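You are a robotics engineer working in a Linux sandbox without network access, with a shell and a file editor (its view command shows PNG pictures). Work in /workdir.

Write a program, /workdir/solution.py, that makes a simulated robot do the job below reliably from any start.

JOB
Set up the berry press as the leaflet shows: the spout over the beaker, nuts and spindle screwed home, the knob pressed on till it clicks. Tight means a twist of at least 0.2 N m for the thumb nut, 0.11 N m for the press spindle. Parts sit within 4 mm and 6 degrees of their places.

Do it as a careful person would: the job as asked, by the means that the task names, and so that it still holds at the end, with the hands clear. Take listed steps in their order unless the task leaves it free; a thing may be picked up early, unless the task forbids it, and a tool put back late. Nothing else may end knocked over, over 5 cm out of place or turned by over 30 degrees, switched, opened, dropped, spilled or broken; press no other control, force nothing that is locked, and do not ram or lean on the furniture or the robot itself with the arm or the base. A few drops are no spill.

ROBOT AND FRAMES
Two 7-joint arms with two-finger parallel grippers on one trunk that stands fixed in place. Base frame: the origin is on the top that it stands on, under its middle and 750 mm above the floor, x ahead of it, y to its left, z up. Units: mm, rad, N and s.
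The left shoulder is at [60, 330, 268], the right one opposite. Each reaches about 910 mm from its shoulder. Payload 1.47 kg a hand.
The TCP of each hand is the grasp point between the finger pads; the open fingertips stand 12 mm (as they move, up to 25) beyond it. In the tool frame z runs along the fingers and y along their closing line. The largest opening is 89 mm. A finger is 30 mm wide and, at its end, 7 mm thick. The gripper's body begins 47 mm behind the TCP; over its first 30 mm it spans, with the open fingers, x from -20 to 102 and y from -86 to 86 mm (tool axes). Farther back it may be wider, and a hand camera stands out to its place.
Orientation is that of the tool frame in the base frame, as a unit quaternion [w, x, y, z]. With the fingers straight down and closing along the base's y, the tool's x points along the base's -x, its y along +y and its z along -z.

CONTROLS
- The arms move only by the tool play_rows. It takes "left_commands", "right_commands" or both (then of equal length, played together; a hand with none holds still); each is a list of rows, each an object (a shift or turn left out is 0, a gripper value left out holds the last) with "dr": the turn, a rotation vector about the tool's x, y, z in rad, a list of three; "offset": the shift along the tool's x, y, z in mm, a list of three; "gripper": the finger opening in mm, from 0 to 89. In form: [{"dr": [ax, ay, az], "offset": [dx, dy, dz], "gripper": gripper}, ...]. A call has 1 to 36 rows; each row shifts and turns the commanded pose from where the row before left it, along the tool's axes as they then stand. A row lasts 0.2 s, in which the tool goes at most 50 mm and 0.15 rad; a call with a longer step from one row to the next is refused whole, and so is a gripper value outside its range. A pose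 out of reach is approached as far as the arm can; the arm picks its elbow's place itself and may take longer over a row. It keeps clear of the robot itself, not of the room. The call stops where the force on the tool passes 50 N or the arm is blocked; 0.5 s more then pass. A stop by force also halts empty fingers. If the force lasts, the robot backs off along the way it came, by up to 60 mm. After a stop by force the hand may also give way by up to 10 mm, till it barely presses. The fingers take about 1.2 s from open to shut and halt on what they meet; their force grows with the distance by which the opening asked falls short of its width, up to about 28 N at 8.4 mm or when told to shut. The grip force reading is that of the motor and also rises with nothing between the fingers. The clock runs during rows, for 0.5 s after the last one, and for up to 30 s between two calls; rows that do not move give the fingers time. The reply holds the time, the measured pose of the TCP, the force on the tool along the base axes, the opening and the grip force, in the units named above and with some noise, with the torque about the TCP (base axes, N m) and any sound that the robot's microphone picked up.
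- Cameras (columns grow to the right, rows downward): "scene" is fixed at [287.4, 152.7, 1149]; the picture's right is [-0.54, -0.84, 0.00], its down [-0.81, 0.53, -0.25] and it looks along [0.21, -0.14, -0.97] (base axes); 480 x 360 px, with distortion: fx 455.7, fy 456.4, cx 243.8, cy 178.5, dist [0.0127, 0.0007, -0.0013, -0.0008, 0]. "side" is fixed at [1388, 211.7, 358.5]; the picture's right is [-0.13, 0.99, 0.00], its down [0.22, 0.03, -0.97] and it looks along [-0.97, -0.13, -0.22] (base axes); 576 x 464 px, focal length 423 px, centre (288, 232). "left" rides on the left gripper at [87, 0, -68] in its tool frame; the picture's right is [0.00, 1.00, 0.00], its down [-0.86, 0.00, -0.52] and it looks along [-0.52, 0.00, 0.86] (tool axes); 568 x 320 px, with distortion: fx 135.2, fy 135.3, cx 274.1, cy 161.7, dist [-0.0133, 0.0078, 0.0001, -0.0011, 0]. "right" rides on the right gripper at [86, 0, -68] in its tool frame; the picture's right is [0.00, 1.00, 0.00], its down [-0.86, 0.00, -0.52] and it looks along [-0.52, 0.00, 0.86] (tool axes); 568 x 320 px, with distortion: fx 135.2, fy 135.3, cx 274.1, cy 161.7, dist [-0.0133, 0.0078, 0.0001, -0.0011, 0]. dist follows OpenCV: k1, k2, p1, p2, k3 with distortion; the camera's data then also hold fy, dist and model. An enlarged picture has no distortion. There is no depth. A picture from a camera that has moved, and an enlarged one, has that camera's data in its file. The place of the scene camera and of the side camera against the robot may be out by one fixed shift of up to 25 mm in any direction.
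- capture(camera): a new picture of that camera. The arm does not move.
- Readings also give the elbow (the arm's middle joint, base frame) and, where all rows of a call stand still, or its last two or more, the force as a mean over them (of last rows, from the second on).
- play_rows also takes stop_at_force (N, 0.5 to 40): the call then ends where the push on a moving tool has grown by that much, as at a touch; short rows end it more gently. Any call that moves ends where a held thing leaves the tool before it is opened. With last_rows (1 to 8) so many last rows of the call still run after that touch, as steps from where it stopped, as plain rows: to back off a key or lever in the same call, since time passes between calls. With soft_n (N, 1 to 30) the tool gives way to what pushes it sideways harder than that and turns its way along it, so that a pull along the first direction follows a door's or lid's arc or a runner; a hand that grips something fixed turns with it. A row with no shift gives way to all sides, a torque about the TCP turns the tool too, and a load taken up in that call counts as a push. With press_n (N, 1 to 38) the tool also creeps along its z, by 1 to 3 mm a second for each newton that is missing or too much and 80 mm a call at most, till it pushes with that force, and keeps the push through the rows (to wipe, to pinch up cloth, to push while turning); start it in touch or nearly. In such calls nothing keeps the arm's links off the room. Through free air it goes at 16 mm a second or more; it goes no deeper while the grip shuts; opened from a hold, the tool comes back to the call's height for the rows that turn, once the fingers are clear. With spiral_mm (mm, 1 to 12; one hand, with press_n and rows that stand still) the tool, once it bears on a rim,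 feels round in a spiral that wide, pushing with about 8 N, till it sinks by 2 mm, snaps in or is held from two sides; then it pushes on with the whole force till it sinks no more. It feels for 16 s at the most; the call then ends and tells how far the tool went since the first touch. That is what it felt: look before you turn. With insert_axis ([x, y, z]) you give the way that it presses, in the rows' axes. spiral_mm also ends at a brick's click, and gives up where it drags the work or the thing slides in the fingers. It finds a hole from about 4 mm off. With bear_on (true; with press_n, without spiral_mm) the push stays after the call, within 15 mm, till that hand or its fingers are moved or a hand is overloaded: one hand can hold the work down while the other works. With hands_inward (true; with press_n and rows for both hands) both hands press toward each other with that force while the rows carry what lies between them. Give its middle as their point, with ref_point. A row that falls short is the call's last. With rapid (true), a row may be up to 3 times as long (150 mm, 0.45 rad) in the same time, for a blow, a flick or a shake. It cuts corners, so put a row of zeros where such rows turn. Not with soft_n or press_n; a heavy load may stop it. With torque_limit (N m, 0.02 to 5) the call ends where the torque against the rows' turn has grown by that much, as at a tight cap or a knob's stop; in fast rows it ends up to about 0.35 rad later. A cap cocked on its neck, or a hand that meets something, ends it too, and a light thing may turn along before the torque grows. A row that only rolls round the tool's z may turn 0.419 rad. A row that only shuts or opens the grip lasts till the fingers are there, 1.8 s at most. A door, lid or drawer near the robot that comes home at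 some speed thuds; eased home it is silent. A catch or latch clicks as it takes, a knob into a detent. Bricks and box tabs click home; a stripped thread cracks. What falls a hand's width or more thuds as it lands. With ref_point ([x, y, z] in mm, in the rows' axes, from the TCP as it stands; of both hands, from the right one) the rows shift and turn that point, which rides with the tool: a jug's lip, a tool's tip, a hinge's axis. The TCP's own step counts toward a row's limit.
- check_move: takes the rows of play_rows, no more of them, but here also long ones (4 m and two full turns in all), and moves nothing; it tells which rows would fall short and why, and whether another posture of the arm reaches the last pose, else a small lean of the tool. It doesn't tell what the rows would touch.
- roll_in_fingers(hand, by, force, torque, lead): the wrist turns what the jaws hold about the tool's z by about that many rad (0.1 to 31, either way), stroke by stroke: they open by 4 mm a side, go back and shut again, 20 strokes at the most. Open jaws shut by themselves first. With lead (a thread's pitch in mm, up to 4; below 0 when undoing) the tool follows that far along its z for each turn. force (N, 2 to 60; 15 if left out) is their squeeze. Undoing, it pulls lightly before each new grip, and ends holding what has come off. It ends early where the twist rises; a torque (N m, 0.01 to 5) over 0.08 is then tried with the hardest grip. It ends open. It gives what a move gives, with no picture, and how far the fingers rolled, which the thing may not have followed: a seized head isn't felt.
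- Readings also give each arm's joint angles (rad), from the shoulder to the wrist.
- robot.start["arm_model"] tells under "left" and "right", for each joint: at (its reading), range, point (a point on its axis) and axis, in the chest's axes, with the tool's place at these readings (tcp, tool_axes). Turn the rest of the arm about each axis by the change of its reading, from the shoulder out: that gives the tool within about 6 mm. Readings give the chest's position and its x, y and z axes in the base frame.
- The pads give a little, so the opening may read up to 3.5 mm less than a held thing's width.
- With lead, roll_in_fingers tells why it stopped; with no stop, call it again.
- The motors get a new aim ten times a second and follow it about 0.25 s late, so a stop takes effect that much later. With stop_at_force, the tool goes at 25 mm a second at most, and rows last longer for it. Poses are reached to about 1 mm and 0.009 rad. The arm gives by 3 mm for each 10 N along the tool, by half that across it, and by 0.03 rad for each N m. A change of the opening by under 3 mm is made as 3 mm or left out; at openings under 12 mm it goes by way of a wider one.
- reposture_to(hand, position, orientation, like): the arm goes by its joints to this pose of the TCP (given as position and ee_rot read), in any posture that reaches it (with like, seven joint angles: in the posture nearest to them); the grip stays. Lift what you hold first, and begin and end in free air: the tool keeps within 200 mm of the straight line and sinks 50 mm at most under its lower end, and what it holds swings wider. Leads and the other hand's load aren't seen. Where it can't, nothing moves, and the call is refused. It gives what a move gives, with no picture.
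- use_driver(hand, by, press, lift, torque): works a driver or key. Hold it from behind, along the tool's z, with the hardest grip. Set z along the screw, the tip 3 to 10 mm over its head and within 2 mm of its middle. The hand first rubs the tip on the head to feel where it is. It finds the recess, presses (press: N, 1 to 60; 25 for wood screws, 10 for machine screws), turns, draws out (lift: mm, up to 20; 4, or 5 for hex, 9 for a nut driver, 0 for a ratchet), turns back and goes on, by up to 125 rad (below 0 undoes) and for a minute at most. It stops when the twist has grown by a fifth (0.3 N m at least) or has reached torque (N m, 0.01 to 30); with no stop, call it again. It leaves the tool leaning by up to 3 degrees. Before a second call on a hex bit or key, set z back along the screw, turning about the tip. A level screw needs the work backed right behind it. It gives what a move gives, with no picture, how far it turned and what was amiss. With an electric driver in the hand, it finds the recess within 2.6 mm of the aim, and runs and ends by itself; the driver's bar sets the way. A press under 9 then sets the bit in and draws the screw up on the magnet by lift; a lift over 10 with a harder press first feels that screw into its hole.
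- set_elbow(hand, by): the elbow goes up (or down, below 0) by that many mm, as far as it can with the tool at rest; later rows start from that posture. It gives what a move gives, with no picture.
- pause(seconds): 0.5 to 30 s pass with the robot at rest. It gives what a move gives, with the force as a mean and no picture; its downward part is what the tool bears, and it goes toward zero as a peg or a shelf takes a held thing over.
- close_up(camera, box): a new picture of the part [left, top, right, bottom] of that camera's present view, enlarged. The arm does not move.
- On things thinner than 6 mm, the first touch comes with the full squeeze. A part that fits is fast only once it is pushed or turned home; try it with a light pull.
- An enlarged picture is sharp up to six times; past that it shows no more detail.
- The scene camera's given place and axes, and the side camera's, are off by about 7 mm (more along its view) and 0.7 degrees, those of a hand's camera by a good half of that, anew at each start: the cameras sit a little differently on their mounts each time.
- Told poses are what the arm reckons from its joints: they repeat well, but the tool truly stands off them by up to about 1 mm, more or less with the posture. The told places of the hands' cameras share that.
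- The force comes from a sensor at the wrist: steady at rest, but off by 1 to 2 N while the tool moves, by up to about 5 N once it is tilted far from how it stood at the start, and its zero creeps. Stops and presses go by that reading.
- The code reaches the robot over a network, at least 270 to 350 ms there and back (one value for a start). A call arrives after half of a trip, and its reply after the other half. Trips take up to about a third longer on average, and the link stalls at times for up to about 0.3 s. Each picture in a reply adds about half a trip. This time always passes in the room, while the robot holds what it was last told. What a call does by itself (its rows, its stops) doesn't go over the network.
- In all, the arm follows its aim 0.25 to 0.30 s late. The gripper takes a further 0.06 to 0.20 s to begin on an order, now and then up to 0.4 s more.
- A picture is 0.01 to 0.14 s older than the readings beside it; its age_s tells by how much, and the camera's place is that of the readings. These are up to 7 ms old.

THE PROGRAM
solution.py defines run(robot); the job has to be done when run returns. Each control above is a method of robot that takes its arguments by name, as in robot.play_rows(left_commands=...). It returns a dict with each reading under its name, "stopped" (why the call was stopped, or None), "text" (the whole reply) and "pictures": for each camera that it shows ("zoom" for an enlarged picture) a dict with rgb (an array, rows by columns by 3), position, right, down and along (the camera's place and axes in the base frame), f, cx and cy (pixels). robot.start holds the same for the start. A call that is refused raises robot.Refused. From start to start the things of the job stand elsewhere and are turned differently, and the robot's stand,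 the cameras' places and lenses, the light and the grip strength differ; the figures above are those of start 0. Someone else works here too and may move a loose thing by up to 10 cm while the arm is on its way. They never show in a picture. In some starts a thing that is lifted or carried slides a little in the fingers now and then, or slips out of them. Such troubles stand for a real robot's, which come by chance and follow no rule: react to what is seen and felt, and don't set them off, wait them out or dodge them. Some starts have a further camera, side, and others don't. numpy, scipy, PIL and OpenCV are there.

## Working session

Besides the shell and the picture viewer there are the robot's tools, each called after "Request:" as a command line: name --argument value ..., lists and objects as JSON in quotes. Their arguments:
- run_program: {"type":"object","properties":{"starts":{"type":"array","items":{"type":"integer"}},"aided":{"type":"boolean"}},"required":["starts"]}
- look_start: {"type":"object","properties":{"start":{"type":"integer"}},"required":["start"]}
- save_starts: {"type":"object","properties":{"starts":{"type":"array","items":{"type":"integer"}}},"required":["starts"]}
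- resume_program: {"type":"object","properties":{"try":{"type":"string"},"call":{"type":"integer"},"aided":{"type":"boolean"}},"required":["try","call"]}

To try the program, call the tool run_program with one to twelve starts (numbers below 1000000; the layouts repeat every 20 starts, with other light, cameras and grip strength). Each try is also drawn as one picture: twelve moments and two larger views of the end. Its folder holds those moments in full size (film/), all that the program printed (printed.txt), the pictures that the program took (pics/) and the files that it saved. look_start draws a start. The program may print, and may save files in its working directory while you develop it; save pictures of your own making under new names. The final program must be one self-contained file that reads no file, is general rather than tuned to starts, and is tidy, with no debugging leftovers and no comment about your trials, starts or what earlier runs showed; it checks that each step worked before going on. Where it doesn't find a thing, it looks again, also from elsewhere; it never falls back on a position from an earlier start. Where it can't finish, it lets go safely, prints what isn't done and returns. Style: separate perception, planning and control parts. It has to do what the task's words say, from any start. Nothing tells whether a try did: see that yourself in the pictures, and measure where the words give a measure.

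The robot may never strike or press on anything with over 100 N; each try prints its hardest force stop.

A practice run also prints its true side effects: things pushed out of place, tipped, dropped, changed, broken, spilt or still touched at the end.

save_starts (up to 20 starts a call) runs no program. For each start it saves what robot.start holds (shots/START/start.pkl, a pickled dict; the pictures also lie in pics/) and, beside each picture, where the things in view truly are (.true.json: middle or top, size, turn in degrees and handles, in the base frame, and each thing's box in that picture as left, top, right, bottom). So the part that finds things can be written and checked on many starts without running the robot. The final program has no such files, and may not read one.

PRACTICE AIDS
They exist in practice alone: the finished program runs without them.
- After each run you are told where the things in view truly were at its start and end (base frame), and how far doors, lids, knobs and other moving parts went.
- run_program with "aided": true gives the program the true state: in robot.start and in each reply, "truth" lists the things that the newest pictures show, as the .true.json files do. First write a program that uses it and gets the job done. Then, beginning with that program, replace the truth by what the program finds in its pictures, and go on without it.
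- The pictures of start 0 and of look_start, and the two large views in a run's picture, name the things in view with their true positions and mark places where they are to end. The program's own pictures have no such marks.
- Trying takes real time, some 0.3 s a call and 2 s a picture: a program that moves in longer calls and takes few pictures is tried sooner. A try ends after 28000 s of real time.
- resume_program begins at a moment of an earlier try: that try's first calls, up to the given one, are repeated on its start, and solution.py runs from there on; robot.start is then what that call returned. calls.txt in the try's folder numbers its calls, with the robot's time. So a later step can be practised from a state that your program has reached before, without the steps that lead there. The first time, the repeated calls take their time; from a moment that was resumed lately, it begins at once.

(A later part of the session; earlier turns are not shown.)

View /workdir/tmp/a.png

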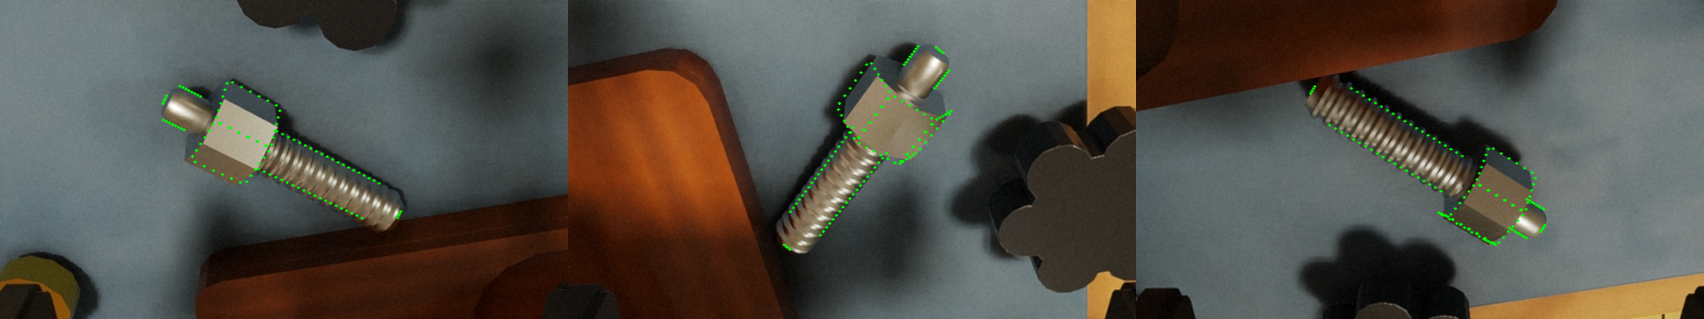

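```bash
cd /workdir; ls; ls runs; cat runs/006_start0/printed.txt | cut -c1-260 | head -120
```

```text
__pycache__
build.py
dv.py
lab.py
m1.py
m2.py
m3.py
m4.py
mont.py
pics
runs
shots
sol.py
solution.py
src
start0
t1.py
tmp
vis.py
002_start0
003_start0
004_start0
005_start0
006_start0
ik [ 0.84  0.37 -0.    1.35 -0.    1.42 -1.52] 0.0015553487481032564 1.2274641052608942e-06
reposture None [449.4, -101.2, 300.0] [0.799, 0.365, 0.049, 1.361, -0.017, 1.412, -1.51] 162.4 4.860233783721924
left at [ 449.6 -101.8  138. ] err [ 0.37 -0.57  0.83] rot [-1.85 -0.77  0.49] F [-0.1, -0.3, 0.3] w 24.0 t 164.0
left at [ 449.8 -101.    79. ] err [0.57 0.23 1.83] rot [-2.93 -3.38  2.34] F [-0.9, 0.4, 4.3] w 24.0 t 165.7
grip 0 -> 5.1 27.1
left at [ 448.8 -100.7   81.7] err [-0.43  0.53 -1.47] rot [5.09 8.6  0.49] F [-0.1, 0.0, -2.7] w 5.1 t 168.9
   TRUE {'name': 'currant basket', 'centre': [479.0, -130.0, 45.0], 'yaw': -124.0, 'tilt': 1, 'foot_top_z': [14.0, 75.0]}
STOPPED stopped in row 5 (left hand): the held thing left the tool; the commanded pose is now the measured one
left at [ 449.5 -101.2  117.5] err [0.27 0.03 0.33] rot [-2.93 -3.38  0.49] F [-0.1, -0.3, -0.1] w 0.0 t 171.2
  time_s: 173.0 | left_position: [449.5, -101.2, 117.4] | left_ee_rot: [0.0, -0.383, 0.924, -0.001] | left_ft_force: [-0.2, -0.5, -0.2] | left_mean force: [-0.29, -0.44, -0.19] | left_ft_torque: [0.07, -0.04, -0.01] | left_gripper_width: 0.0 | left_finger_forc
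  cam in tool [ 86.96  -0.58 -68.83] [ -0.49 999.99  -1.15] [-519.25    0.76  854.6 ]
   TRUE {'name': 'currant basket', 'centre': [477.0, -128.0, 42.0], 'yaw': -124.0, 'tilt': 0, 'foot_top_z': [12.0, 72.0]}
left at [ 448.9 -100.9  299.9] err [-0.33  0.33 -0.1 ] rot [-1.85 -0.77  0.49] F [-0.6, -0.6, 0.0] w 0.0 t 175.2
ik [ 0.64 -0.33 -0.    2.16  0.    1.3  -1.71] 4.950242182973048e-05 9.998830312740194e-08
reposture None [367.0, 99.4, 299.7] [0.637, -0.321, 0.007, 2.161, 0.002, 1.304, -1.714] 178.0 3.735518455505371
left at [366.7  99.6 151.3] err [ 0.17 -0.87 -0.87] rot [1.85 0.77 0.49] F [-0.4, -0.4, 0.6] w 0.0 t 179.7
  cam in tool [ 86.64  -0.11 -69.37] [ -2.19 999.99  -1.25] [-517.37   -0.14  855.7 ]
   TRUE {'name': 'currant basket', 'centre': [477.0, -128.0, 42.0], 'yaw': -124.0, 'tilt': 0, 'foot_top_z': [12.0, 72.0]}
left at [366.7 100.  132. ] err [ 0.17 -0.47 -0.17] rot [1.85 0.77 0.49] F [-0.1, -0.5, 0.3] w 0.0 t 183.4
  time_s: 183.4 | left_position: [366.7, 100.0, 132.0] | left_ee_rot: [0.0, -0.383, 0.924, 0.001] | left_ft_force: [-0.1, -0.5, 0.3] | left_ft_torque: [0.07, -0.01, 0.0] | left_gripper_width: 0.0 | left_finger_force: 22.6 | left joints allow a turn about the t
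  cam in tool [ 86.78  -0.54 -69.07] [  -1.98 1000.06   -1.25] [-517.37    0.    855.8 ]
   TRUE {'name': 'currant basket', 'centre': [477.0, -128.0, 42.0], 'yaw': -124.0, 'tilt': 0, 'foot_top_z': [12.0, 72.0]}
grip 20 -> 20.1 0.1
left at [365.7 100.7 299.6] err [-0.83  0.23 -0.4 ] rot [0.   0.   0.49] F [-0.5, -0.5, 0.2] w 20.1 t 187.7
   TRUE {'name': 'currant basket', 'centre': [477.0, -128.0, 42.0], 'yaw': -124.0, 'tilt': 0, 'foot_top_z': [12.0, 72.0]}
ik [ 0.24  0.7  -0.    0.84 -0.    1.6  -0.55] 0.00037623090653432983 7.592541797277129e-07
reposture None [686.5, 177.3, 300.7] [0.255, 0.702, -0.028, 0.833, 0.016, 1.606, -0.552] 190.7 3.1079189777374268
  cam in tool [ 87.01   0.72 -67.24] [  -2.48 1000.      1.31] [-519.83   -2.36  854.31]
ik [ 0.24  0.7  -0.    0.84 -0.    1.6  -0.55] 0.00037623090653432983 7.592541797277129e-07
reposture None [685.9, 176.6, 299.8] [0.257, 0.696, -0.03, 0.845, 0.014, 1.6, -0.552] 192.1 1.7006926536560059
left at [686.4 177.1 113.3] err [0.4  0.1  0.34] rot [ 1.85 -0.77 -0.49] F [-0.5, -0.1, 0.1] w 50.1 t 194.0
left at [686.2 176.8  52.8] err [ 0.2  -0.2  -0.16] rot [ 1.85 -0.77 -0.49] F [-0.3, -0.7, 0.7] w 50.1 t 195.7
grip 0 -> 0.0 21.5
left at [685.8 177.1  59.4] err [-0.2   0.1   0.44] rot [ 1.85 -0.77 -0.49] F [-0.6, -0.1, 0.8] w 0.0 t 198.9
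   TRUE {'name': 'pressing plate', 'centre': [742.0, 201.0, 30.0], 'yaw': -21.0, 'tilt': 0, 'foot_top_z': [12.0, 48.0]}
left at [686.  177.   93.2] err [0.   0.   0.24] rot [ 1.85 -0.77 -0.49] F [-0.2, -0.1, 0.3] w 0.0 t 201.2
  time_s: 203.0 | left_position: [686.0, 176.9, 93.1] | left_ee_rot: [-0.001, 0.924, -0.383, 0.0] | left_ft_force: [-0.4, -0.2, 0.4] | left_mean force: [-0.3, -0.16, 0.43] | left_ft_torque: [0.03, -0.06, 0.0] | left_gripper_width: 0.0 | left_finger_force: 22.1
  cam in tool [ 87.06  -0.31 -68.57] [  -0.71 1000.07    1.65] [-517.8   -1.7  855.5]
   TRUE {'name': 'pressing plate', 'centre': [742.0, 201.0, 30.0], 'yaw': -21.0, 'tilt': 0, 'foot_top_z': [12.0, 48.0]}
left at [685.4 176.8 300.4] err [-0.6 -0.2  0.4] rot [ 1.08 -2.61 -0.49] F [-0.4, -0.5, 0.7] w 0.0 t 205.4
ik [ 0.66 -0.18 -0.    2.03  0.    1.29 -0.13] 5.872084408680957e-06 1.9857378908135798e-08
reposture None [395.8, 70.6, 299.6] [0.632, -0.187, 0.023, 2.035, 0.009, 1.292, -0.134] 207.7 3.3392584323883057
left at [395.8  70.9 183.4] err [-0.5   0.2  -0.56] rot [-2.16  5.23 -0.49] F [-0.4, -0.3, 0.4] w 0.0 t 209.2
  cam in tool [ 86.75  -0.04 -69.19] [ -0.36 999.99   1.83] [-516.74   -1.81  856.12]
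   TRUE {'name': 'pressing plate', 'centre': [742.0, 201.0, 30.0], 'yaw': -21.0, 'tilt': 0, 'foot_top_z': [12.0, 48.0]}
left at [396.7  70.6 145.7] err [ 0.4  -0.1  -0.26] rot [-4.78  4.14 -0.49] F [-0.5, -0.2, 0.7] w 0.0 t 214.7
  time_s: 214.7 | left_position: [396.7, 70.6, 145.7] | left_ee_rot: [0.003, 0.924, -0.383, -0.001] | left_ft_force: [-0.5, -0.2, 0.7] | left_ft_torque: [0.03, -0.07, 0.0] | left_gripper_width: 0.0 | left_finger_force: 21.6 | left joints allow a turn about the
  cam in tool [ 86.93   0.18 -68.96] [ -0.5  999.99   3.01] [-518.48   -2.81  855.07]
   TRUE {'name': 'pressing plate', 'centre': [742.0, 201.0, 30.0], 'yaw': -21.0, 'tilt': 0, 'foot_top_z': [12.0, 48.0]}
grip 36 -> 36.0 0.0
left at [395.8  71.  300. ] err [-0.5  0.3  0. ] rot [ 0.    0.   -0.49] F [-0.7, -0.5, 0.2] w 36.0 t 218.3
   TRUE {'name': 'pressing plate', 'centre': [742.0, 201.0, 30.0], 'yaw': -21.0, 'tilt': 0, 'foot_top_z': [12.0, 48.0]}
ik [ 0.09  0.04 -0.    1.79  0.    1.31 -0.86] 0.005813512160317141 1.6916472775026665e-06
reposture None [548.6, 285.6, 299.7] [0.332, 0.04, -0.246, 1.791, 0.007, 1.312, -0.864] 221.4 3.5159943103790283
  cam in tool [ 87.32  -0.06 -68.68] [  -0.37 1000.08    1.12] [-519.31   -1.15  854.68]
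   TRUE {'name': 'cross beam', 'centre': [549.0, 286.0, 19.0], 'yaw': 126.0, 'tilt': 0, 'foot_top_z': [12.0, 26.0]}
ik [ 0.09  0.04 -0.    1.79  0.    1.31 -0.86] 0.005848258463162038 1.6954561011286078e-06
reposture None [548.6, 285.6, 299.6] [0.332, 0.04, -0.246, 1.791, 0.007, 1.312, -0.864] 224.0 2.5660414695739746
left at [548.9 285.7  97.2] err [ 0.2  -0.2  -0.29] rot [ 1.78 -0.91  2.49] F [-0.5, -0.3, 0.2] w 63.9 t 225.8
left at [548.7 286.6  37.5] err [0.   0.7  0.01] rot [ 1.78 -0.91  2.49] F [-0.5, 0.2, 0.5] w 63.9 t 227.4
grip 0 -> 39.3 28.1
left at [548.5 285.8  43.1] err [-0.2  -0.1  -0.39] rot [ 1.78 -0.91  2.49] F [0.0, 0.1, -1.7] w 39.3 t 230.7
   TRUE {'name': 'cross beam', 'centre': [549.0, 285.0, 25.0], 'yaw': 126.0, 'tilt': 0, 'foot_top_z': [18.0, 32.0]}
left at [548.3 286.   77.4] err [-0.4   0.1  -0.09] rot [ 1.78 -0.91  2.49] F [-0.6, -0.3, -1.5] w 39.3 t 232.9
  time_s: 234.7 | left_position: [548.3, 286.1, 77.1] | left_ee_rot: [-0.001, 0.89, -0.456, 0.0] | left_ft_force: [-0.3, -0.4, -1.6] | left_mean force: [-0.37, -0.31, -1.55] | left_ft_torque: [0.06, -0.05, -0.01] | left_gripper_width: 39.3 | left_finger_force:
  cam in tool [ 87.22  -0.02 -68.78] [ -2.5  999.99   0.72] [-519.49   -1.94  854.48]
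   TRUE {'name': 'cross beam', 'centre': [549.0, 286.0, 59.0], 'yaw': 126.0, 'tilt': 0, 'foot_top_z': [51.0, 66.0]}
left at [548.3 286.3 299.6] err [-0.4  0.4 -0.4] rot [ 1.78 -0.91  2.49] F [-0.2, -0.3, -1.6] w 39.3 t 237.2
ik [ 0.66 -0.18  0.    2.03  0.    1.29  1.44] 5.889668447413019e-06 1.9909631441619684e-08
reposture None [396.1, 70.8, 299.9] [0.635, -0.185, 0.017, 2.032, 0.007, 1.293, 1.429] 240.8 7.2943902015686035
left at [396.5  70.4 219.5] err [ 0.2  -0.3   0.41] rot [-2.61  1.09 -2.95] F [-0.3, -0.5, -1.7] w 39.3 t 242.0
  cam in tool [ 86.23   0.12 -68.33] [ -1.03 999.96   1.3 ] [-516.73   -1.69  856.15]
   TRUE {'name': 'cross beam', 'centre': [396.0, 71.0, 201.0], 'yaw': -136.0, 'tilt': 0, 'foot_top_z': [193.0, 208.0]}
STOPPED stopped in row 19 (left hand): the force on the tool changed by as much as was asked; the commanded pose now lies on the row's line, as far along as the tool got
left at [396.5  70.7 187.8] err [0.2  0.   8.71] rot [-2.61  1.09 -2.95] F [-0.7, -0.5, -2.0] w 39.3 t 247.4
  time_s: 247.4 | left_position: [396.5, 70.7, 187.8] | left_ee_rot: [0.001, 0.925, 0.379, -0.001] | left_ft_force: [-0.7, -0.5, -2.0] | left_ft_torque: [0.08, -0.1, 0.0] | left_gripper_width: 39.3 | left_finger_force: 27.6 | left joints allow a turn about the
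  cam in tool [ 86.52   0.4  -68.73] [  -0.96 1000.03    1.5 ] [-516.95   -1.76  855.95]
   TRUE {'name': 'cross beam', 'centre': [397.0, 71.0, 169.0], 'yaw': -135.0, 'tilt': 0, 'foot_top_z': [162.0, 176.0]}
grip 56 -> 56.1 0.0
left at [395.8  71.1 299.5] err [-0.5  0.4 -0.5] rot [-2.61  1.09 -2.95] F [-0.6, -0.2, 0.2] w 56.1 t 250.7
   TRUE {'name': 'cross beam', 'centre': [397.0, 71.0, 169.0], 'yaw': -135.0, 'tilt': 0, 'foot_top_z': [162.0, 176.0]}
```

```bash
cd /workdir; cat lab.py; echo ------; cat solution.py
```

```text
"""Development helpers (not part of the final program)."""
import numpy as np, time
from scipy.spatial.transform import Rotation as Rot
np.set_printoptions(precision=2, suppress=True, linewidth=200)
def q2R(q): return Rot.from_quat([q[1],q[2],q[3],q[0]]).as_matrix()
def R2q(R):
    x,y,z,w=Rot.from_matrix(R).as_quat(); return [float(w),float(x),float(y),float(z)]
def Rz(a): return Rot.from_rotvec([0,0,a]).as_matrix()
def Ry(a): return Rot.from_rotvec([0,a,0]).as_matrix()
def Rx(a): return Rot.from_rotvec([a,0,0]).as_matrix()
def down(cam_az, lean=0):
    """tool down, camera side (tool x) towards azimuth cam_az (deg)"""
    return Rz(np.radians(cam_az))@np.diag([1.,-1,-1])@Ry(np.radians(lean))
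class Lab:
    def __init__(s,robot):
        s.r=robot; s.last=dict(robot.start)
    def upd(s,r):
        s.last.update(r); return r
    def pose(s,h): return np.array(s.last[h+'_position'],float), q2R(s.last[h+'_ee_rot'])
    def rows(s,h,p1,R1,step=45,ang=0.14,grip=None,frm=None):
        p0,R0=frm or s.pose(h); p1=np.array(p1,float)
        if R1 is None: R1=R0
        w=Rot.from_matrix(R0.T@R1).as_rotvec()
        n=max(1,int(np.ceil(max(np.linalg.norm(p1-p0)/step,np.linalg.norm(w)/ang))))
        out=[];R=R0
        for i in range(n):
            row={'dr':(w/n).tolist(),'offset':(R.T@(p1-p0)/n).tolist()}
            if grip is not None: row['gripper']=grip
            out.append(row); R=R@Rot.from_rotvec(w/n).as_matrix()
        return out
    def play(s,h,rows,**kw):
        for i in range(0,len(rows),36):
            t=time.time()
            r=s.upd(s.r.play_rows(**{h+'_commands':rows[i:i+36]},**kw))
            s.dt=time.time()-t
            if r['stopped']: print('STOPPED',r['stopped']); break
        return r
    def move(s,h,p,R=None,step=45,ang=.14,grip=None,**kw):
        if R is None: R=s.pose(h)[1]
        r=s.play(h,s.rows(h,p,R,step,ang,grip),**kw)
        p1,R1=s.pose(h)
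        print(h,'at',p1,'err',p1-np.array(p),'rot',Rot.from_matrix(R1@R.T).as_rotvec()*1000,'q',s.last[h+'_joint angles'],'F',s.last[h+'_ft_force'],'t',s.last['time_s'],'real %.1f'%s.dt)
        return r
    def grip(s,h,w):
        r=s.play(h,[{'gripper':w}]); print('grip',w,'->',s.last[h+'_gripper_width'],s.last[h+'_finger_force']); return r
    def cam(s,h):
        p,R=s.pose(h)
        if h in('left','right'):
            c=p+R@np.array([86.5,0,-68]); A=R@np.array([[0,1,0],[-.856,0,-.517],[-.517,0,.856]]).T
            return c,A,135.2,274.1,161.7,568,320
    def zoom(s,cam,P,rad):
        if cam in('left','right'): c,A,f,cx,cy,W,H=s.cam(cam)
        else:
            d=s.r.start['pictures'][cam] if cam in s.r.start.get('pictures',{}) else s.fixed[cam]
            c=d['position'];A=np.array([d['right'],d['down'],d['along']]).T;f,cx,cy=d['f'],d['cx'],d['cy'];H,W=d['rgb'].shape[:2]
        x=A.T@(np.array(P,float)-c); u=cx+f*x[0]/x[2]; v=cy+f*x[1]/x[2]; hh=f*rad/x[2]; hw=hh*W/H
        box=[max(0,u-hw),max(0,v-hh),min(W,u+hw),min(H,v+hh)]
        return s.r.close_up(camera=cam,box=[int(round(b)) for b in box])
class Arm:
    def __init__(s,m,chest):
        s.at=np.array(m['at']);s.rng=np.array(m['range']);s.pt=np.array(m['point'])+chest;s.ax=np.array(m['axis']);s.ax/=np.linalg.norm(s.ax,axis=1)[:,None]
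        s.tcp=np.array(m['tcp'])+chest;s.R=np.array(m['tool_axes']).T
    def fk(s,q):
        R=np.eye(3);t=np.zeros(3);P=[];A=[]
        for i in range(7):
            P.append(R@s.pt[i]+t);A.append(R@s.ax[i])
            Ri=Rot.from_rotvec(s.ax[i]*(q[i]-s.at[i])).as_matrix()
            t=R@(s.pt[i]-Ri@s.pt[i])+t;R=R@Ri
        return R@s.tcp+t,R@s.R,np.array(P),np.array(A)
    def ik(s,p,R,q0,n=100):
        q=np.array(q0,float)
        for it in range(n):
            pp,RR,P,A=s.fk(q)
            e=np.r_[(p-pp)/300,Rot.from_matrix(R@RR.T).as_rotvec(),-q[2]*.3]
            J=np.vstack([np.cross(A,pp-P).T/300,A.T,np.eye(7)[2]*.3])
            if np.abs(e).max()<1e-4: break
            d=J.T@np.linalg.solve(J@J.T+1e-4*np.eye(7),e); d*=min(1,.4/np.abs(d).max())
            q=np.clip(q+d,s.rng[:,0],s.rng[:,1])
        return q,np.linalg.norm(p-pp),np.linalg.norm(e[3:6])
    def canon(s,p,R):
        p=np.array(p,float);sg=s.ax[0][2]
        az=np.arctan2(*(p-s.pt[0])[1::-1]); ca=np.arctan2(R[1,0],R[0,0])
        j7=(az-ca+np.pi)%(2*np.pi)-np.pi
        return s.ik(p,R,[sg*az,0,0,1.2,0,1.2,sg*j7])
def arms(start): return {h:Arm(start['arm_model'][h],np.array([0,0,268.])) for h in('left','right')}
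def go(L,A,h,p,R):
    q,e,er=A[h].canon(p,R); print('ik',q,e,er)
    t=time.time()
    r=L.upd(L.r.reposture_to(hand=h,position=list(map(float,p)),orientation=R2q(R),like=q.tolist()))
    print('reposture',r['stopped'],r[h+'_position'],r[h+'_joint angles'],r['time_s'],time.time()-t)
Lab.go=go
Z=np.array([0,0,1.]);U=np.array([1,1,0])/2**.5;VV=np.array([-1,1,0])/2**.5
AX=np.array([396.3,70.7,0])
def tip(w): return 12+np.sqrt(55**2-(w/2-9)**2)-42
def truth(L,name,k=0): return [t for t in L.last['truth'] if t['name']==name][k]
def tr(L,*names):
    for t in L.last['truth']:
        if t['name'] in names: print('   TRUE',{k:v for k,v in t.items() if k not in('size','box')})
def show(r,h):
    print('  '+' | '.join(l for l in r['text'].split('\n') if not l.startswith(('chest','right' if h=='left' else 'left')) and 'elbow' not in l and 'angles' not in l))
def fine(L,h,p,R,n=3):
    for i in range(n):
        p0,R0=L.pose(h)
        if np.linalg.norm(p0-p)<.35 and np.linalg.norm(Rot.from_matrix(R0@R.T).as_rotvec())<.004: break
        L.move(h,p,R)
def dirv(az): return np.array([np.cos(np.radians(az)),np.sin(np.radians(az)),0])
Lab.fine=fine
class Lab2(Lab):
    """tracks the commanded pose"""
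    def __init__(s,robot):
        super().__init__(robot); s.cmd={h:s.pose(h) for h in('left','right')}
        import pickle; s.fixed=pickle.load(open('/workdir/shots/0/start.pkl','rb'))['pictures']
    def move(s,h,p,R=None,step=45,ang=.14,grip=None,**kw):
        if R is None: R=s.cmd[h][1]
        p=np.array(p,float)
        r=s.play(h,s.rows(h,p,R,step,ang,grip,frm=s.cmd[h]),**kw)
        p1,R1=s.pose(h); s.cmd[h]=(p1,R) if r['stopped'] else (p,R)
        print(h,'at',p1,'err',p1-p,'rot',Rot.from_matrix(R1@R.T).as_rotvec()*1000,'F',s.last[h+'_ft_force'],'w',s.last[h+'_gripper_width'],'t',s.last['time_s'])
        return r
    def go(s,A,h,p,R):
        go(s,A,h,p,R); s.cmd[h]=(np.array(p,float),R)
    def zoom(s,cam,P,rad):
        r=super().zoom(cam,P,rad)
        if cam in s.cmd:
            p,R=s.pose(cam); z=r['pictures']['zoom']; print('  cam in tool',R.T@(z['position']-p),(R.T@z['right'])*1000,(R.T@z['along'])*1000)
        if 'truth' in r: s.last['truth']=r['truth']
        return r
    def sync(s,h): s.cmd[h]=(s.pose(h)[0],s.cmd[h][1])
def model0():
    import pickle; return arms(pickle.load(open('/workdir/shots/0/start.pkl','rb')))
------
import os,sys,time
sys.path.insert(0,'/workdir')
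from lab import *
def run(robot):
    L=Lab2(robot);A=model0();h='left'
    def pick(P,az,w0,w,name):
        P=np.array(P,float);R=down(az)
        L.go(A,h,[P[0],P[1],300],R); L.move(h,P+Z*60,R,grip=w0)
        L.move(h,P,R,step=15); L.grip(h,w)
        L.move(h,P+Z*6,R,step=2); L.zoom('side',P-Z*20,75); tr(L,name)
        L.move(h,P+Z*40,R,step=8); show(L.upd(robot.pause(seconds=1)),h);  L.zoom(h,P+Z*25,75); tr(L,name); L.move(h,[P[0],P[1],300],R)
    def place(P,az,w0,name,up=12):
        P=np.array(P,float);R=down(az)
        L.go(A,h,[P[0],P[1],300],R); L.move(h,P+Z*up,R)
        L.zoom(h,P+Z*-15,75); L.zoom('side',P-Z*20,75); tr(L,name)
        show(L.move(h,P-Z*8,R,step=2,stop_at_force=7),h); L.zoom(h,P+Z*-15,75); tr(L,name)
        L.grip(h,w0); L.move(h,[P[0],P[1],300],R); L.zoom('side',P-Z*20,75); tr(L,name)
    pick(np.array([479,-131,0])+VV*42.1+Z*(52.5+tip(6)),-135,24,0,'currant basket'); place(AX+VV*42.1+Z*(75+40.5+tip(6)),-135,20,'currant basket')
    L.go(A,h,[686,177,300],down(-45)); L.zoom(h,[686,177,20],150); c=truth(L,'pressing plate')['centre']
    if np.hypot(c[0]-60,c[1]-330)>715: return
    pick([c[0],c[1],12+16+tip(22)],-45,50,0,'pressing plate'); place(AX+Z*(113+16+tip(22)),-45,36,'pressing plate',up=30)
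    L.go(A,h,[549,286,300],down(-54.4)); L.zoom(h,[549,286,20],150); tr(L,'cross beam')
    pick([548.7,285.9,13.5+tip(39)],-54.4,64,0,'cross beam'); place(AX+Z*(161.6+1.5+tip(39)),44.73,56,'cross beam',up=32)
```

```bash
cd /workdir; cat src/*.py; cat build.py; cat mont.py
```

```text
"""Sets up the berry press as its leaflet shows.

Order of work: beaker, juice pan, basket, pressing plate, cross beam, two thumb nuts,
spindle, star knob.  The file has five parts: geometry, perception, planning, control
and the job itself.  Units are mm, rad, N and s, in the robot's base frame.
"""
from dataclasses import dataclass, field

import cv2
import numpy as np
from scipy.spatial.transform import Rotation
# ======================================================================================
# Geometry
# ======================================================================================

X, Y, Z = np.eye(3)


def vec(x, y, z):
    return np.array([x, y, z], float)


def unit(v):
    return v / np.linalg.norm(v)


def turn(rotation_vector):
    """The rotation matrix of a rotation vector."""
    return cv2.Rodrigues(np.asarray(rotation_vector, float))[0]


def turn_of(matrix):
    """The rotation vector of a rotation matrix."""
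    return Rotation.from_matrix(matrix).as_rotvec()


def heading(angle):
    return vec(np.cos(angle), np.sin(angle), 0)


def bearing(v):
    return float(np.arctan2(v[1], v[0]))


def wrap(angle, period=2 * np.pi):
    return (angle + period / 2) % period - period / 2


def flat_distance(a, b):
    return float(np.hypot(a[0] - b[0], a[1] - b[1]))


class Pose:
    """A rigid placement: a position p and a rotation matrix R."""

    def __init__(self, p=(0, 0, 0), R=None):
        self.p = np.array(p, float)
        self.R = np.eye(3) if R is None else np.array(R, float)

    @staticmethod
    def upright(p, yaw=0.0):
        return Pose(p, turn(Z * yaw))

    def __matmul__(self, other):
        if isinstance(other, Pose):
            return Pose(self.R @ other.p + self.p, self.R @ other.R)
        return np.asarray(other, float) @ self.R.T + self.p

    def inverse(self):
        return Pose(-self.R.T @ self.p, self.R.T)

    def shifted(self, by):
        return Pose(self.p + by, self.R)

    def at_height(self, z):
        return Pose(vec(self.p[0], self.p[1], z), self.R)

    def nudged(self, twist):
        """Shifted along and turned about its own axes."""
        return self @ Pose(twist[:3], turn(twist[3:]))

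    def toward(self, other, share):
        spin = turn(turn_of(self.R.T @ other.R) * share)
        return Pose(self.p + share * (other.p - self.p), self.R @ spin)

    def gap(self, other):
        """The distance and the angle to another pose."""
        return np.linalg.norm(other.p - self.p), np.linalg.norm(turn_of(self.R.T @ other.R))

    @property
    def yaw(self):
        return bearing(self.R[:, 0])

    @property
    def tilt(self):
        return float(np.arccos(np.clip(self.R[2, 2], -1, 1)))
# ======================================================================================
# Geometry: the outlines of the parts, each in its own frame as seen from an eye
# ======================================================================================

MAT_TOP = 12.0
POST_OFFSET, POST_RADIUS, POST_SHOULDER, STUD_TOP = 88.0, 7.5, 161.6, 189.0
BOARD_TOP, DISH_FLOOR, DISH_RIM = 28.3, 72.0, 76.0
RECESS = vec(0, -94.6, 24.0)


def curves(*pieces):
    return np.vstack([p[0] for p in pieces]), np.vstack([p[1] for p in pieces])


def arc(centre, radius, count, middle=0.0, half=np.pi):
    angles = middle + half * ((np.arange(count) + 0.5) / count * 2 - 1)
    cos, sin = np.cos(angles), np.sin(angles)
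    return centre + radius * np.c_[cos, sin, 0 * cos], np.c_[-sin, cos, 0 * cos]


def near_arc(eye, centre, radius, count):
    """The part of a cylinder's lower edge that the cylinder itself does not hide."""
    half = np.arccos(min(radius / max(flat_distance(eye, centre), 1e-6), 1.0))
    return arc(centre, radius, int(count * half / 1.5), bearing(eye - centre), half)


def segment(a, b, count):
    shares = (np.arange(count)[:, None] + 0.5) / count
    return a + shares * (b - a), np.tile(unit(b - a), (count, 1))


def flanks(eye, a, b, radius, count):
    """The two silhouette lines of the cylinder from a to b."""
    axis = unit(b - a)
    out = eye - a - axis * ((eye - a) @ axis)
    lean = radius / max(np.linalg.norm(out), 1e-6)
    if lean >= 0.9:
        return np.zeros((0, 3)), np.zeros((0, 3))
    offsets = [radius * (lean * unit(out) + side * np.sqrt(1 - lean ** 2) * np.cross(axis, unit(out)))
               for side in (-1, 1)]
    return curves(*[segment(a + o, b + o, count) for o in offsets])


def not_behind(eye, outline, centre, radius):
    """An outline without what a level disc hides."""
    points, tangents = outline
    share = (centre[2] - eye[2]) / (points[:, 2] - eye[2] + 1e-9)
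    crossing = eye + share[:, None] * (points - eye)
    keep = (share < 0) | (share > 1) | (np.linalg.norm(crossing - centre, axis=1) > radius)
    return points[keep], tangents[keep]


def stud_outline(eye, x):
    foot = vec(x, 0, 0)
    shoulder = not_behind(eye, arc(foot + Z * POST_SHOULDER, POST_RADIUS, 16), foot + Z * (POST_SHOULDER + 5), 4.0)
    return curves(shoulder, arc(foot + Z * STUD_TOP, 3.0, 8),
                  flanks(eye, foot + Z * 100, foot + Z * 160, POST_RADIUS, 10),
                  flanks(eye, foot + Z * 168, foot + Z * 186, 4.0, 6))


def stand_outline(eye):
    """The bare stand: origin on the table under its spindle axis, posts along x, recess at -y."""
    z = BOARD_TOP
    board = curves(segment(vec(-100, -127, z), vec(100, -127, z), 24), segment(vec(-100, 77, z), vec(100, 77, z), 24),
                   segment(vec(-112, -115, z), vec(-112, 65, z), 20), segment(vec(112, -115, z), vec(112, 65, z), 20),
                   arc(vec(0, RECESS[1], z), 24.1, 24))
    return curves(not_behind(eye, board, Z * DISH_RIM, 70), arc(Z * DISH_RIM, 67, 60), arc(Z * DISH_RIM, 63.1, 60),
                  stud_outline(eye, -POST_OFFSET), stud_outline(eye, POST_OFFSET))
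# ======================================================================================
# Perception: pictures, and the fitting of known outlines to their edges
# ======================================================================================


class View:
    """An enlarged (hence undistorted) picture with its camera.

    mount corrects the told camera pose.  hidden, if given, tells which points are covered
    by the fingers.
    """

    def __init__(self, picture, mount=None, hidden=None):
        u, _, vt = np.linalg.svd(np.array([picture[k] for k in ("right", "down", "along")], float).T)
        self.told = Pose(picture["position"], u @ vt)
        self.camera = self.told @ (mount or Pose())
        self.f = float(picture["f"])
        self.centre = np.array([picture["cx"], picture["cy"]], float)
        self.rgb = np.asarray(picture["rgb"])[..., :3].astype(np.float32)
        self.size = np.array(self.rgb.shape[1::-1])
        self.hidden = hidden
        self.tone = cv2.GaussianBlur(16 * np.sqrt(self.rgb + 4), (0, 0), 0.8)
        self.grain = max(float(np.median(edge_tensor(self.tone)[2])) ** 0.5, 0.3)
        self._fields = {}

    def project(self, points):
        local = (points - self.camera.p) @ self.camera.R
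        return local[..., :2] / np.maximum(local[..., 2:], 1.0) * self.f + self.centre

    def scale(self, point):
        """Pixels per millimetre at a point."""
        return self.f / max((point - self.camera.p) @ self.camera.R[:, 2], 1.0)

    def inside(self, pixels, border=3):
        return ((pixels > border) & (pixels < self.size - 1 - border)).all(-1)

    def shows(self, points):
        seen = self.inside(self.project(points))
        return seen if self.hidden is None else seen & ~self.hidden(points)

    def normals(self, points, tangents):
        along = self.project(points + 0.05 * tangents) - self.project(points)
        along /= np.linalg.norm(along, axis=-1, keepdims=True) + 1e-12
        return np.stack([along[..., 1], -along[..., 0]], -1)

    def field(self, blur):
        blur = round(blur * 2) / 2
        if blur not in self._fields:
            self._fields[blur] = edge_field(cv2.GaussianBlur(self.tone, (0, 0), blur) if blur else self.tone)
        return self._fields[blur]

    def colours(self, points):
        return sample(self.rgb, self.project(points[self.shows(points)])[None])[0]


def sample(image, pixels):
    """Bilinear samples of an image at a two-dimensional array of pixels."""
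    if pixels.size == 0:
        return np.zeros(pixels.shape[:2] + image.shape[2:], np.float32)
    pixels = np.clip(pixels, -10, 10000).astype(np.float32)
    return cv2.remap(image, pixels[..., 0], pixels[..., 1], cv2.INTER_LINEAR, borderMode=cv2.BORDER_REPLICATE)


def edge_tensor(image):
    gx = cv2.Sobel(image, cv2.CV_32F, 1, 0, scale=1 / 8)
    gy = cv2.Sobel(image, cv2.CV_32F, 0, 1, scale=1 / 8)
    return (gx * gx - gy * gy).sum(2), 2 * (gx * gy).sum(2), (gx * gx + gy * gy).sum(2)


def edge_field(image, valid=None):
    """Edges as doubled-angle vectors, whose length levels off at 1 on clear edges."""
    c, s, energy = edge_tensor(image)
    floor = 9 * float(np.median(energy if valid is None else energy[valid])) + 0.2
    return np.dstack([c, s]) / (energy + floor)[..., None]


def doubled(normals):
    return np.stack([normals[..., 0] ** 2 - normals[..., 1] ** 2, 2 * normals[..., 0] * normals[..., 1]], -1)


def placed_outline(outline, pose, view):
    """The points and tangents of an outline that a view shows, in the part's own frame."""
    points, tangents = outline(pose.inverse() @ view.camera.p)
    seen = view.shows(pose @ points)
    return points[seen], tangents[seen]


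def search(view, outline, pose, axes, spans, step, turns=((0, 0, 0),)):
    """The best match among a grid of shifts along the given axes and a list of turns."""
    ticks = [np.arange(-round(span / step), round(span / step) + 1) * step for span in spans]
    shifts = np.stack(np.meshgrid(*ticks), -1).reshape(-1, len(spans)) @ np.array(axes, float)
    edges = view.field(min(max(0.55 * step * view.scale(pose.p) - 0.5, 0), 5))
    best_score, best = -1.0, pose
    for spin in turns:
        turned = pose @ Pose(R=turn(spin))
        points, tangents = outline(turned.inverse() @ view.camera.p)
        points, tangents = turned @ points, tangents @ turned.R.T
        if view.hidden is not None:
            seen = ~view.hidden(points)
            points, tangents = points[seen], tangents[seen]
        if len(points) < 10:
            continue
        thin = max(len(points) // 150, 1)
        points, tangents = points[::thin], tangents[::thin]
        pixels = view.project(points + shifts[:, None])
        agreement = (sample(edges, pixels) * doubled(view.normals(points, tangents))).sum(-1)
        scores = (agreement * view.inside(pixels)).mean(1)
        if scores.max() > best_score:
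            best_score, best = float(scores.max()), turned.shifted(shifts[scores.argmax()])
    return best


@dataclass
class Matches:
    """Outline points, each with the edge pixel found for it along its normal."""
    view: View
    points: np.ndarray
    pixels: np.ndarray
    normals: np.ndarray
    weights: np.ndarray

    def misses(self, pose):
        return ((self.view.project(pose @ self.points) - self.pixels) * self.normals).sum(1)


def match(view, outline, pose, window):
    points, tangents = placed_outline(outline, pose, view)
    pixels = view.project(pose @ points)
    normals = view.normals(pose @ points, tangents @ pose.R.T)
    if len(points) == 0:
        return Matches(view, points, pixels, normals, np.zeros(0))
    offsets = np.arange(-window - 1, window + 1.1, 0.5)
    across = pixels[:, None] + offsets[:, None] * normals[:, None]
    along = np.stack([-normals[:, 1], normals[:, 0]], -1)[:, None]
    profile = sum(sample(view.tone, across + k * along) for k in (-3, -1.5, 0, 1.5, 3)) / 5
    slope = np.linalg.norm(profile[:, 2:] - profile[:, :-2], axis=2)
    before, here, after = slope[:, :-2], slope[:, 1:-1], slope[:, 2:]
    offsets = offsets[2:-2]
    merit = ((here > before) & (here >= after)) * np.sqrt(here) * np.exp(-(offsets / window) ** 2)
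    pick = np.arange(len(points)), merit.argmax(1)
    a, b, c = before[pick], here[pick], after[pick]
    found = merit.max(1) > 0
    offset = np.where(found, offsets[pick[1]] + 0.25 * (a - c) / np.minimum(a - 2 * b + c, -1e-6), 0)
    weights = found * b ** 2 / (b ** 2 + (2.5 * view.grain) ** 2)
    return Matches(view, points, pixels + offset[:, None] * normals, normals, weights)


def solve(matches, pose, prior, freedom, tolerance, mount=None, mount_freedom=np.zeros(6)):
    """Robust least squares for a part's pose and, if wanted, for the camera's mount.

    freedom holds the expected size of the three shifts and three turns from prior, in the
    part's own axes; 0 holds one fixed.
    """
    spread = np.r_[freedom, mount_freedom]
    for _ in range(6):
        rows, misses, weights = [], [], []
        for m in matches:
            if mount is not None:
                m.view.camera = m.view.told @ mount
            camera = m.view.camera
            local = camera.inverse() @ (pose @ m.points)
            depth = np.maximum(local[:, 2:], 1.0)
            pull = m.view.f / depth * np.c_[m.normals, -(m.normals * local[:, :2] / depth).sum(1)]
            on_part = pull @ camera.R.T @ pose.R
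            rows.append(np.c_[on_part, np.cross(m.points, on_part), -pull, -np.cross(local, pull)])
            misses.append(m.misses(pose))
            weights.append(m.weights)
        J, r = np.vstack(rows) * spread, np.concatenate(misses)
        w = np.concatenate(weights) / (1 + (r / tolerance) ** 2) ** 2
        offs = [prior.inverse() @ pose, mount or Pose()]
        strayed = np.concatenate([np.r_[o.p, turn_of(o.R)] for o in offs])
        strayed = np.divide(strayed, spread, out=np.zeros(12), where=spread > 0)
        step = -np.linalg.solve(J.T @ (J * w[:, None]) + np.eye(12), J.T @ (w * r) + strayed) * spread
        pose = pose.nudged(step[:6])
        if mount is not None:
            mount = mount.nudged(step[6:])
    for m in matches:
        if mount is not None:
            m.view.camera = m.view.told @ mount
    return pose, mount


def support(views, outline, pose):
    """The share of an outline's visible points that lie on an edge of their own direction."""
    votes = []
    for view in views:
        points, tangents = placed_outline(outline, pose, view)
        if len(points):
            normals = view.normals(pose @ points, tangents @ pose.R.T)
            edges = sample(view.field(0.5), view.project(pose @ points)[None])[0]
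            votes.append((edges * doubled(normals)).sum(1))
    votes = np.concatenate(votes) if votes else np.zeros(0)
    return float(votes.mean()) if len(votes) >= 25 else 0.0


def refine(views, outline, pose, freedom, windows=(6, 4, 3, 2, 2)):
    """Settles an outline on the nearest edges; gives the pose and its support."""
    prior = pose
    for window in windows:
        matches = [match(view, outline, pose, window) for view in views]
        pose, _ = solve(matches, pose, prior, freedom, window / 3)
    return pose, support(views, outline, pose)
import glob,sys
def build(extra=(),out='solution.py'):
    src='\n\n'.join(open(f).read().strip('\n')+'\n' for f in sorted(glob.glob('/workdir/src/*.py'))+list(extra))
    open('/workdir/'+out,'w').write(src)
if __name__=='__main__':
    build(out='sol.py')
    if len(sys.argv)>1: build([a for a in sys.argv[1:] if a!='final'])
import sys,glob
from PIL import Image, ImageDraw
def mont(files,out='tmp/a.png',cols=3,scale=1):
    ims=[Image.open(f).convert('RGB') for f in files]
    ims=[i.resize((int(i.width*scale),int(i.height*scale)),Image.LANCZOS) if scale!=1 else i for i in ims]
    w=max(i.width for i in ims)+2;h=max(i.height for i in ims)+2
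    W=Image.new('RGB',(w*min(cols,len(ims)),h*((len(ims)+cols-1)//cols)))
    d=ImageDraw.Draw(W)
    for k,(i,f) in enumerate(zip(ims,files)):
        W.paste(i,((k%cols)*w,(k//cols)*h)); d.text(((k%cols)*w+3,(k//cols)*h+3),f.split('/')[-1],fill=(0,255,0))
    W.save(out)
if __name__=='__main__':
    run=sys.argv[1]; a=int(sys.argv[2]); b=int(sys.argv[3]); cols=int(sys.argv[4]) if len(sys.argv)>4 else 3
    out=sys.argv[5] if len(sys.argv)>5 else 'tmp/a.png'
    d=sorted(glob.glob(f'runs/{run}*'))[0]
    fs=[f for f in sorted(glob.glob(d+'/pics/*.png')) if a<=int(f.split('/')[-1].split('_')[0])<=b]
    mont(fs,out,cols)
```

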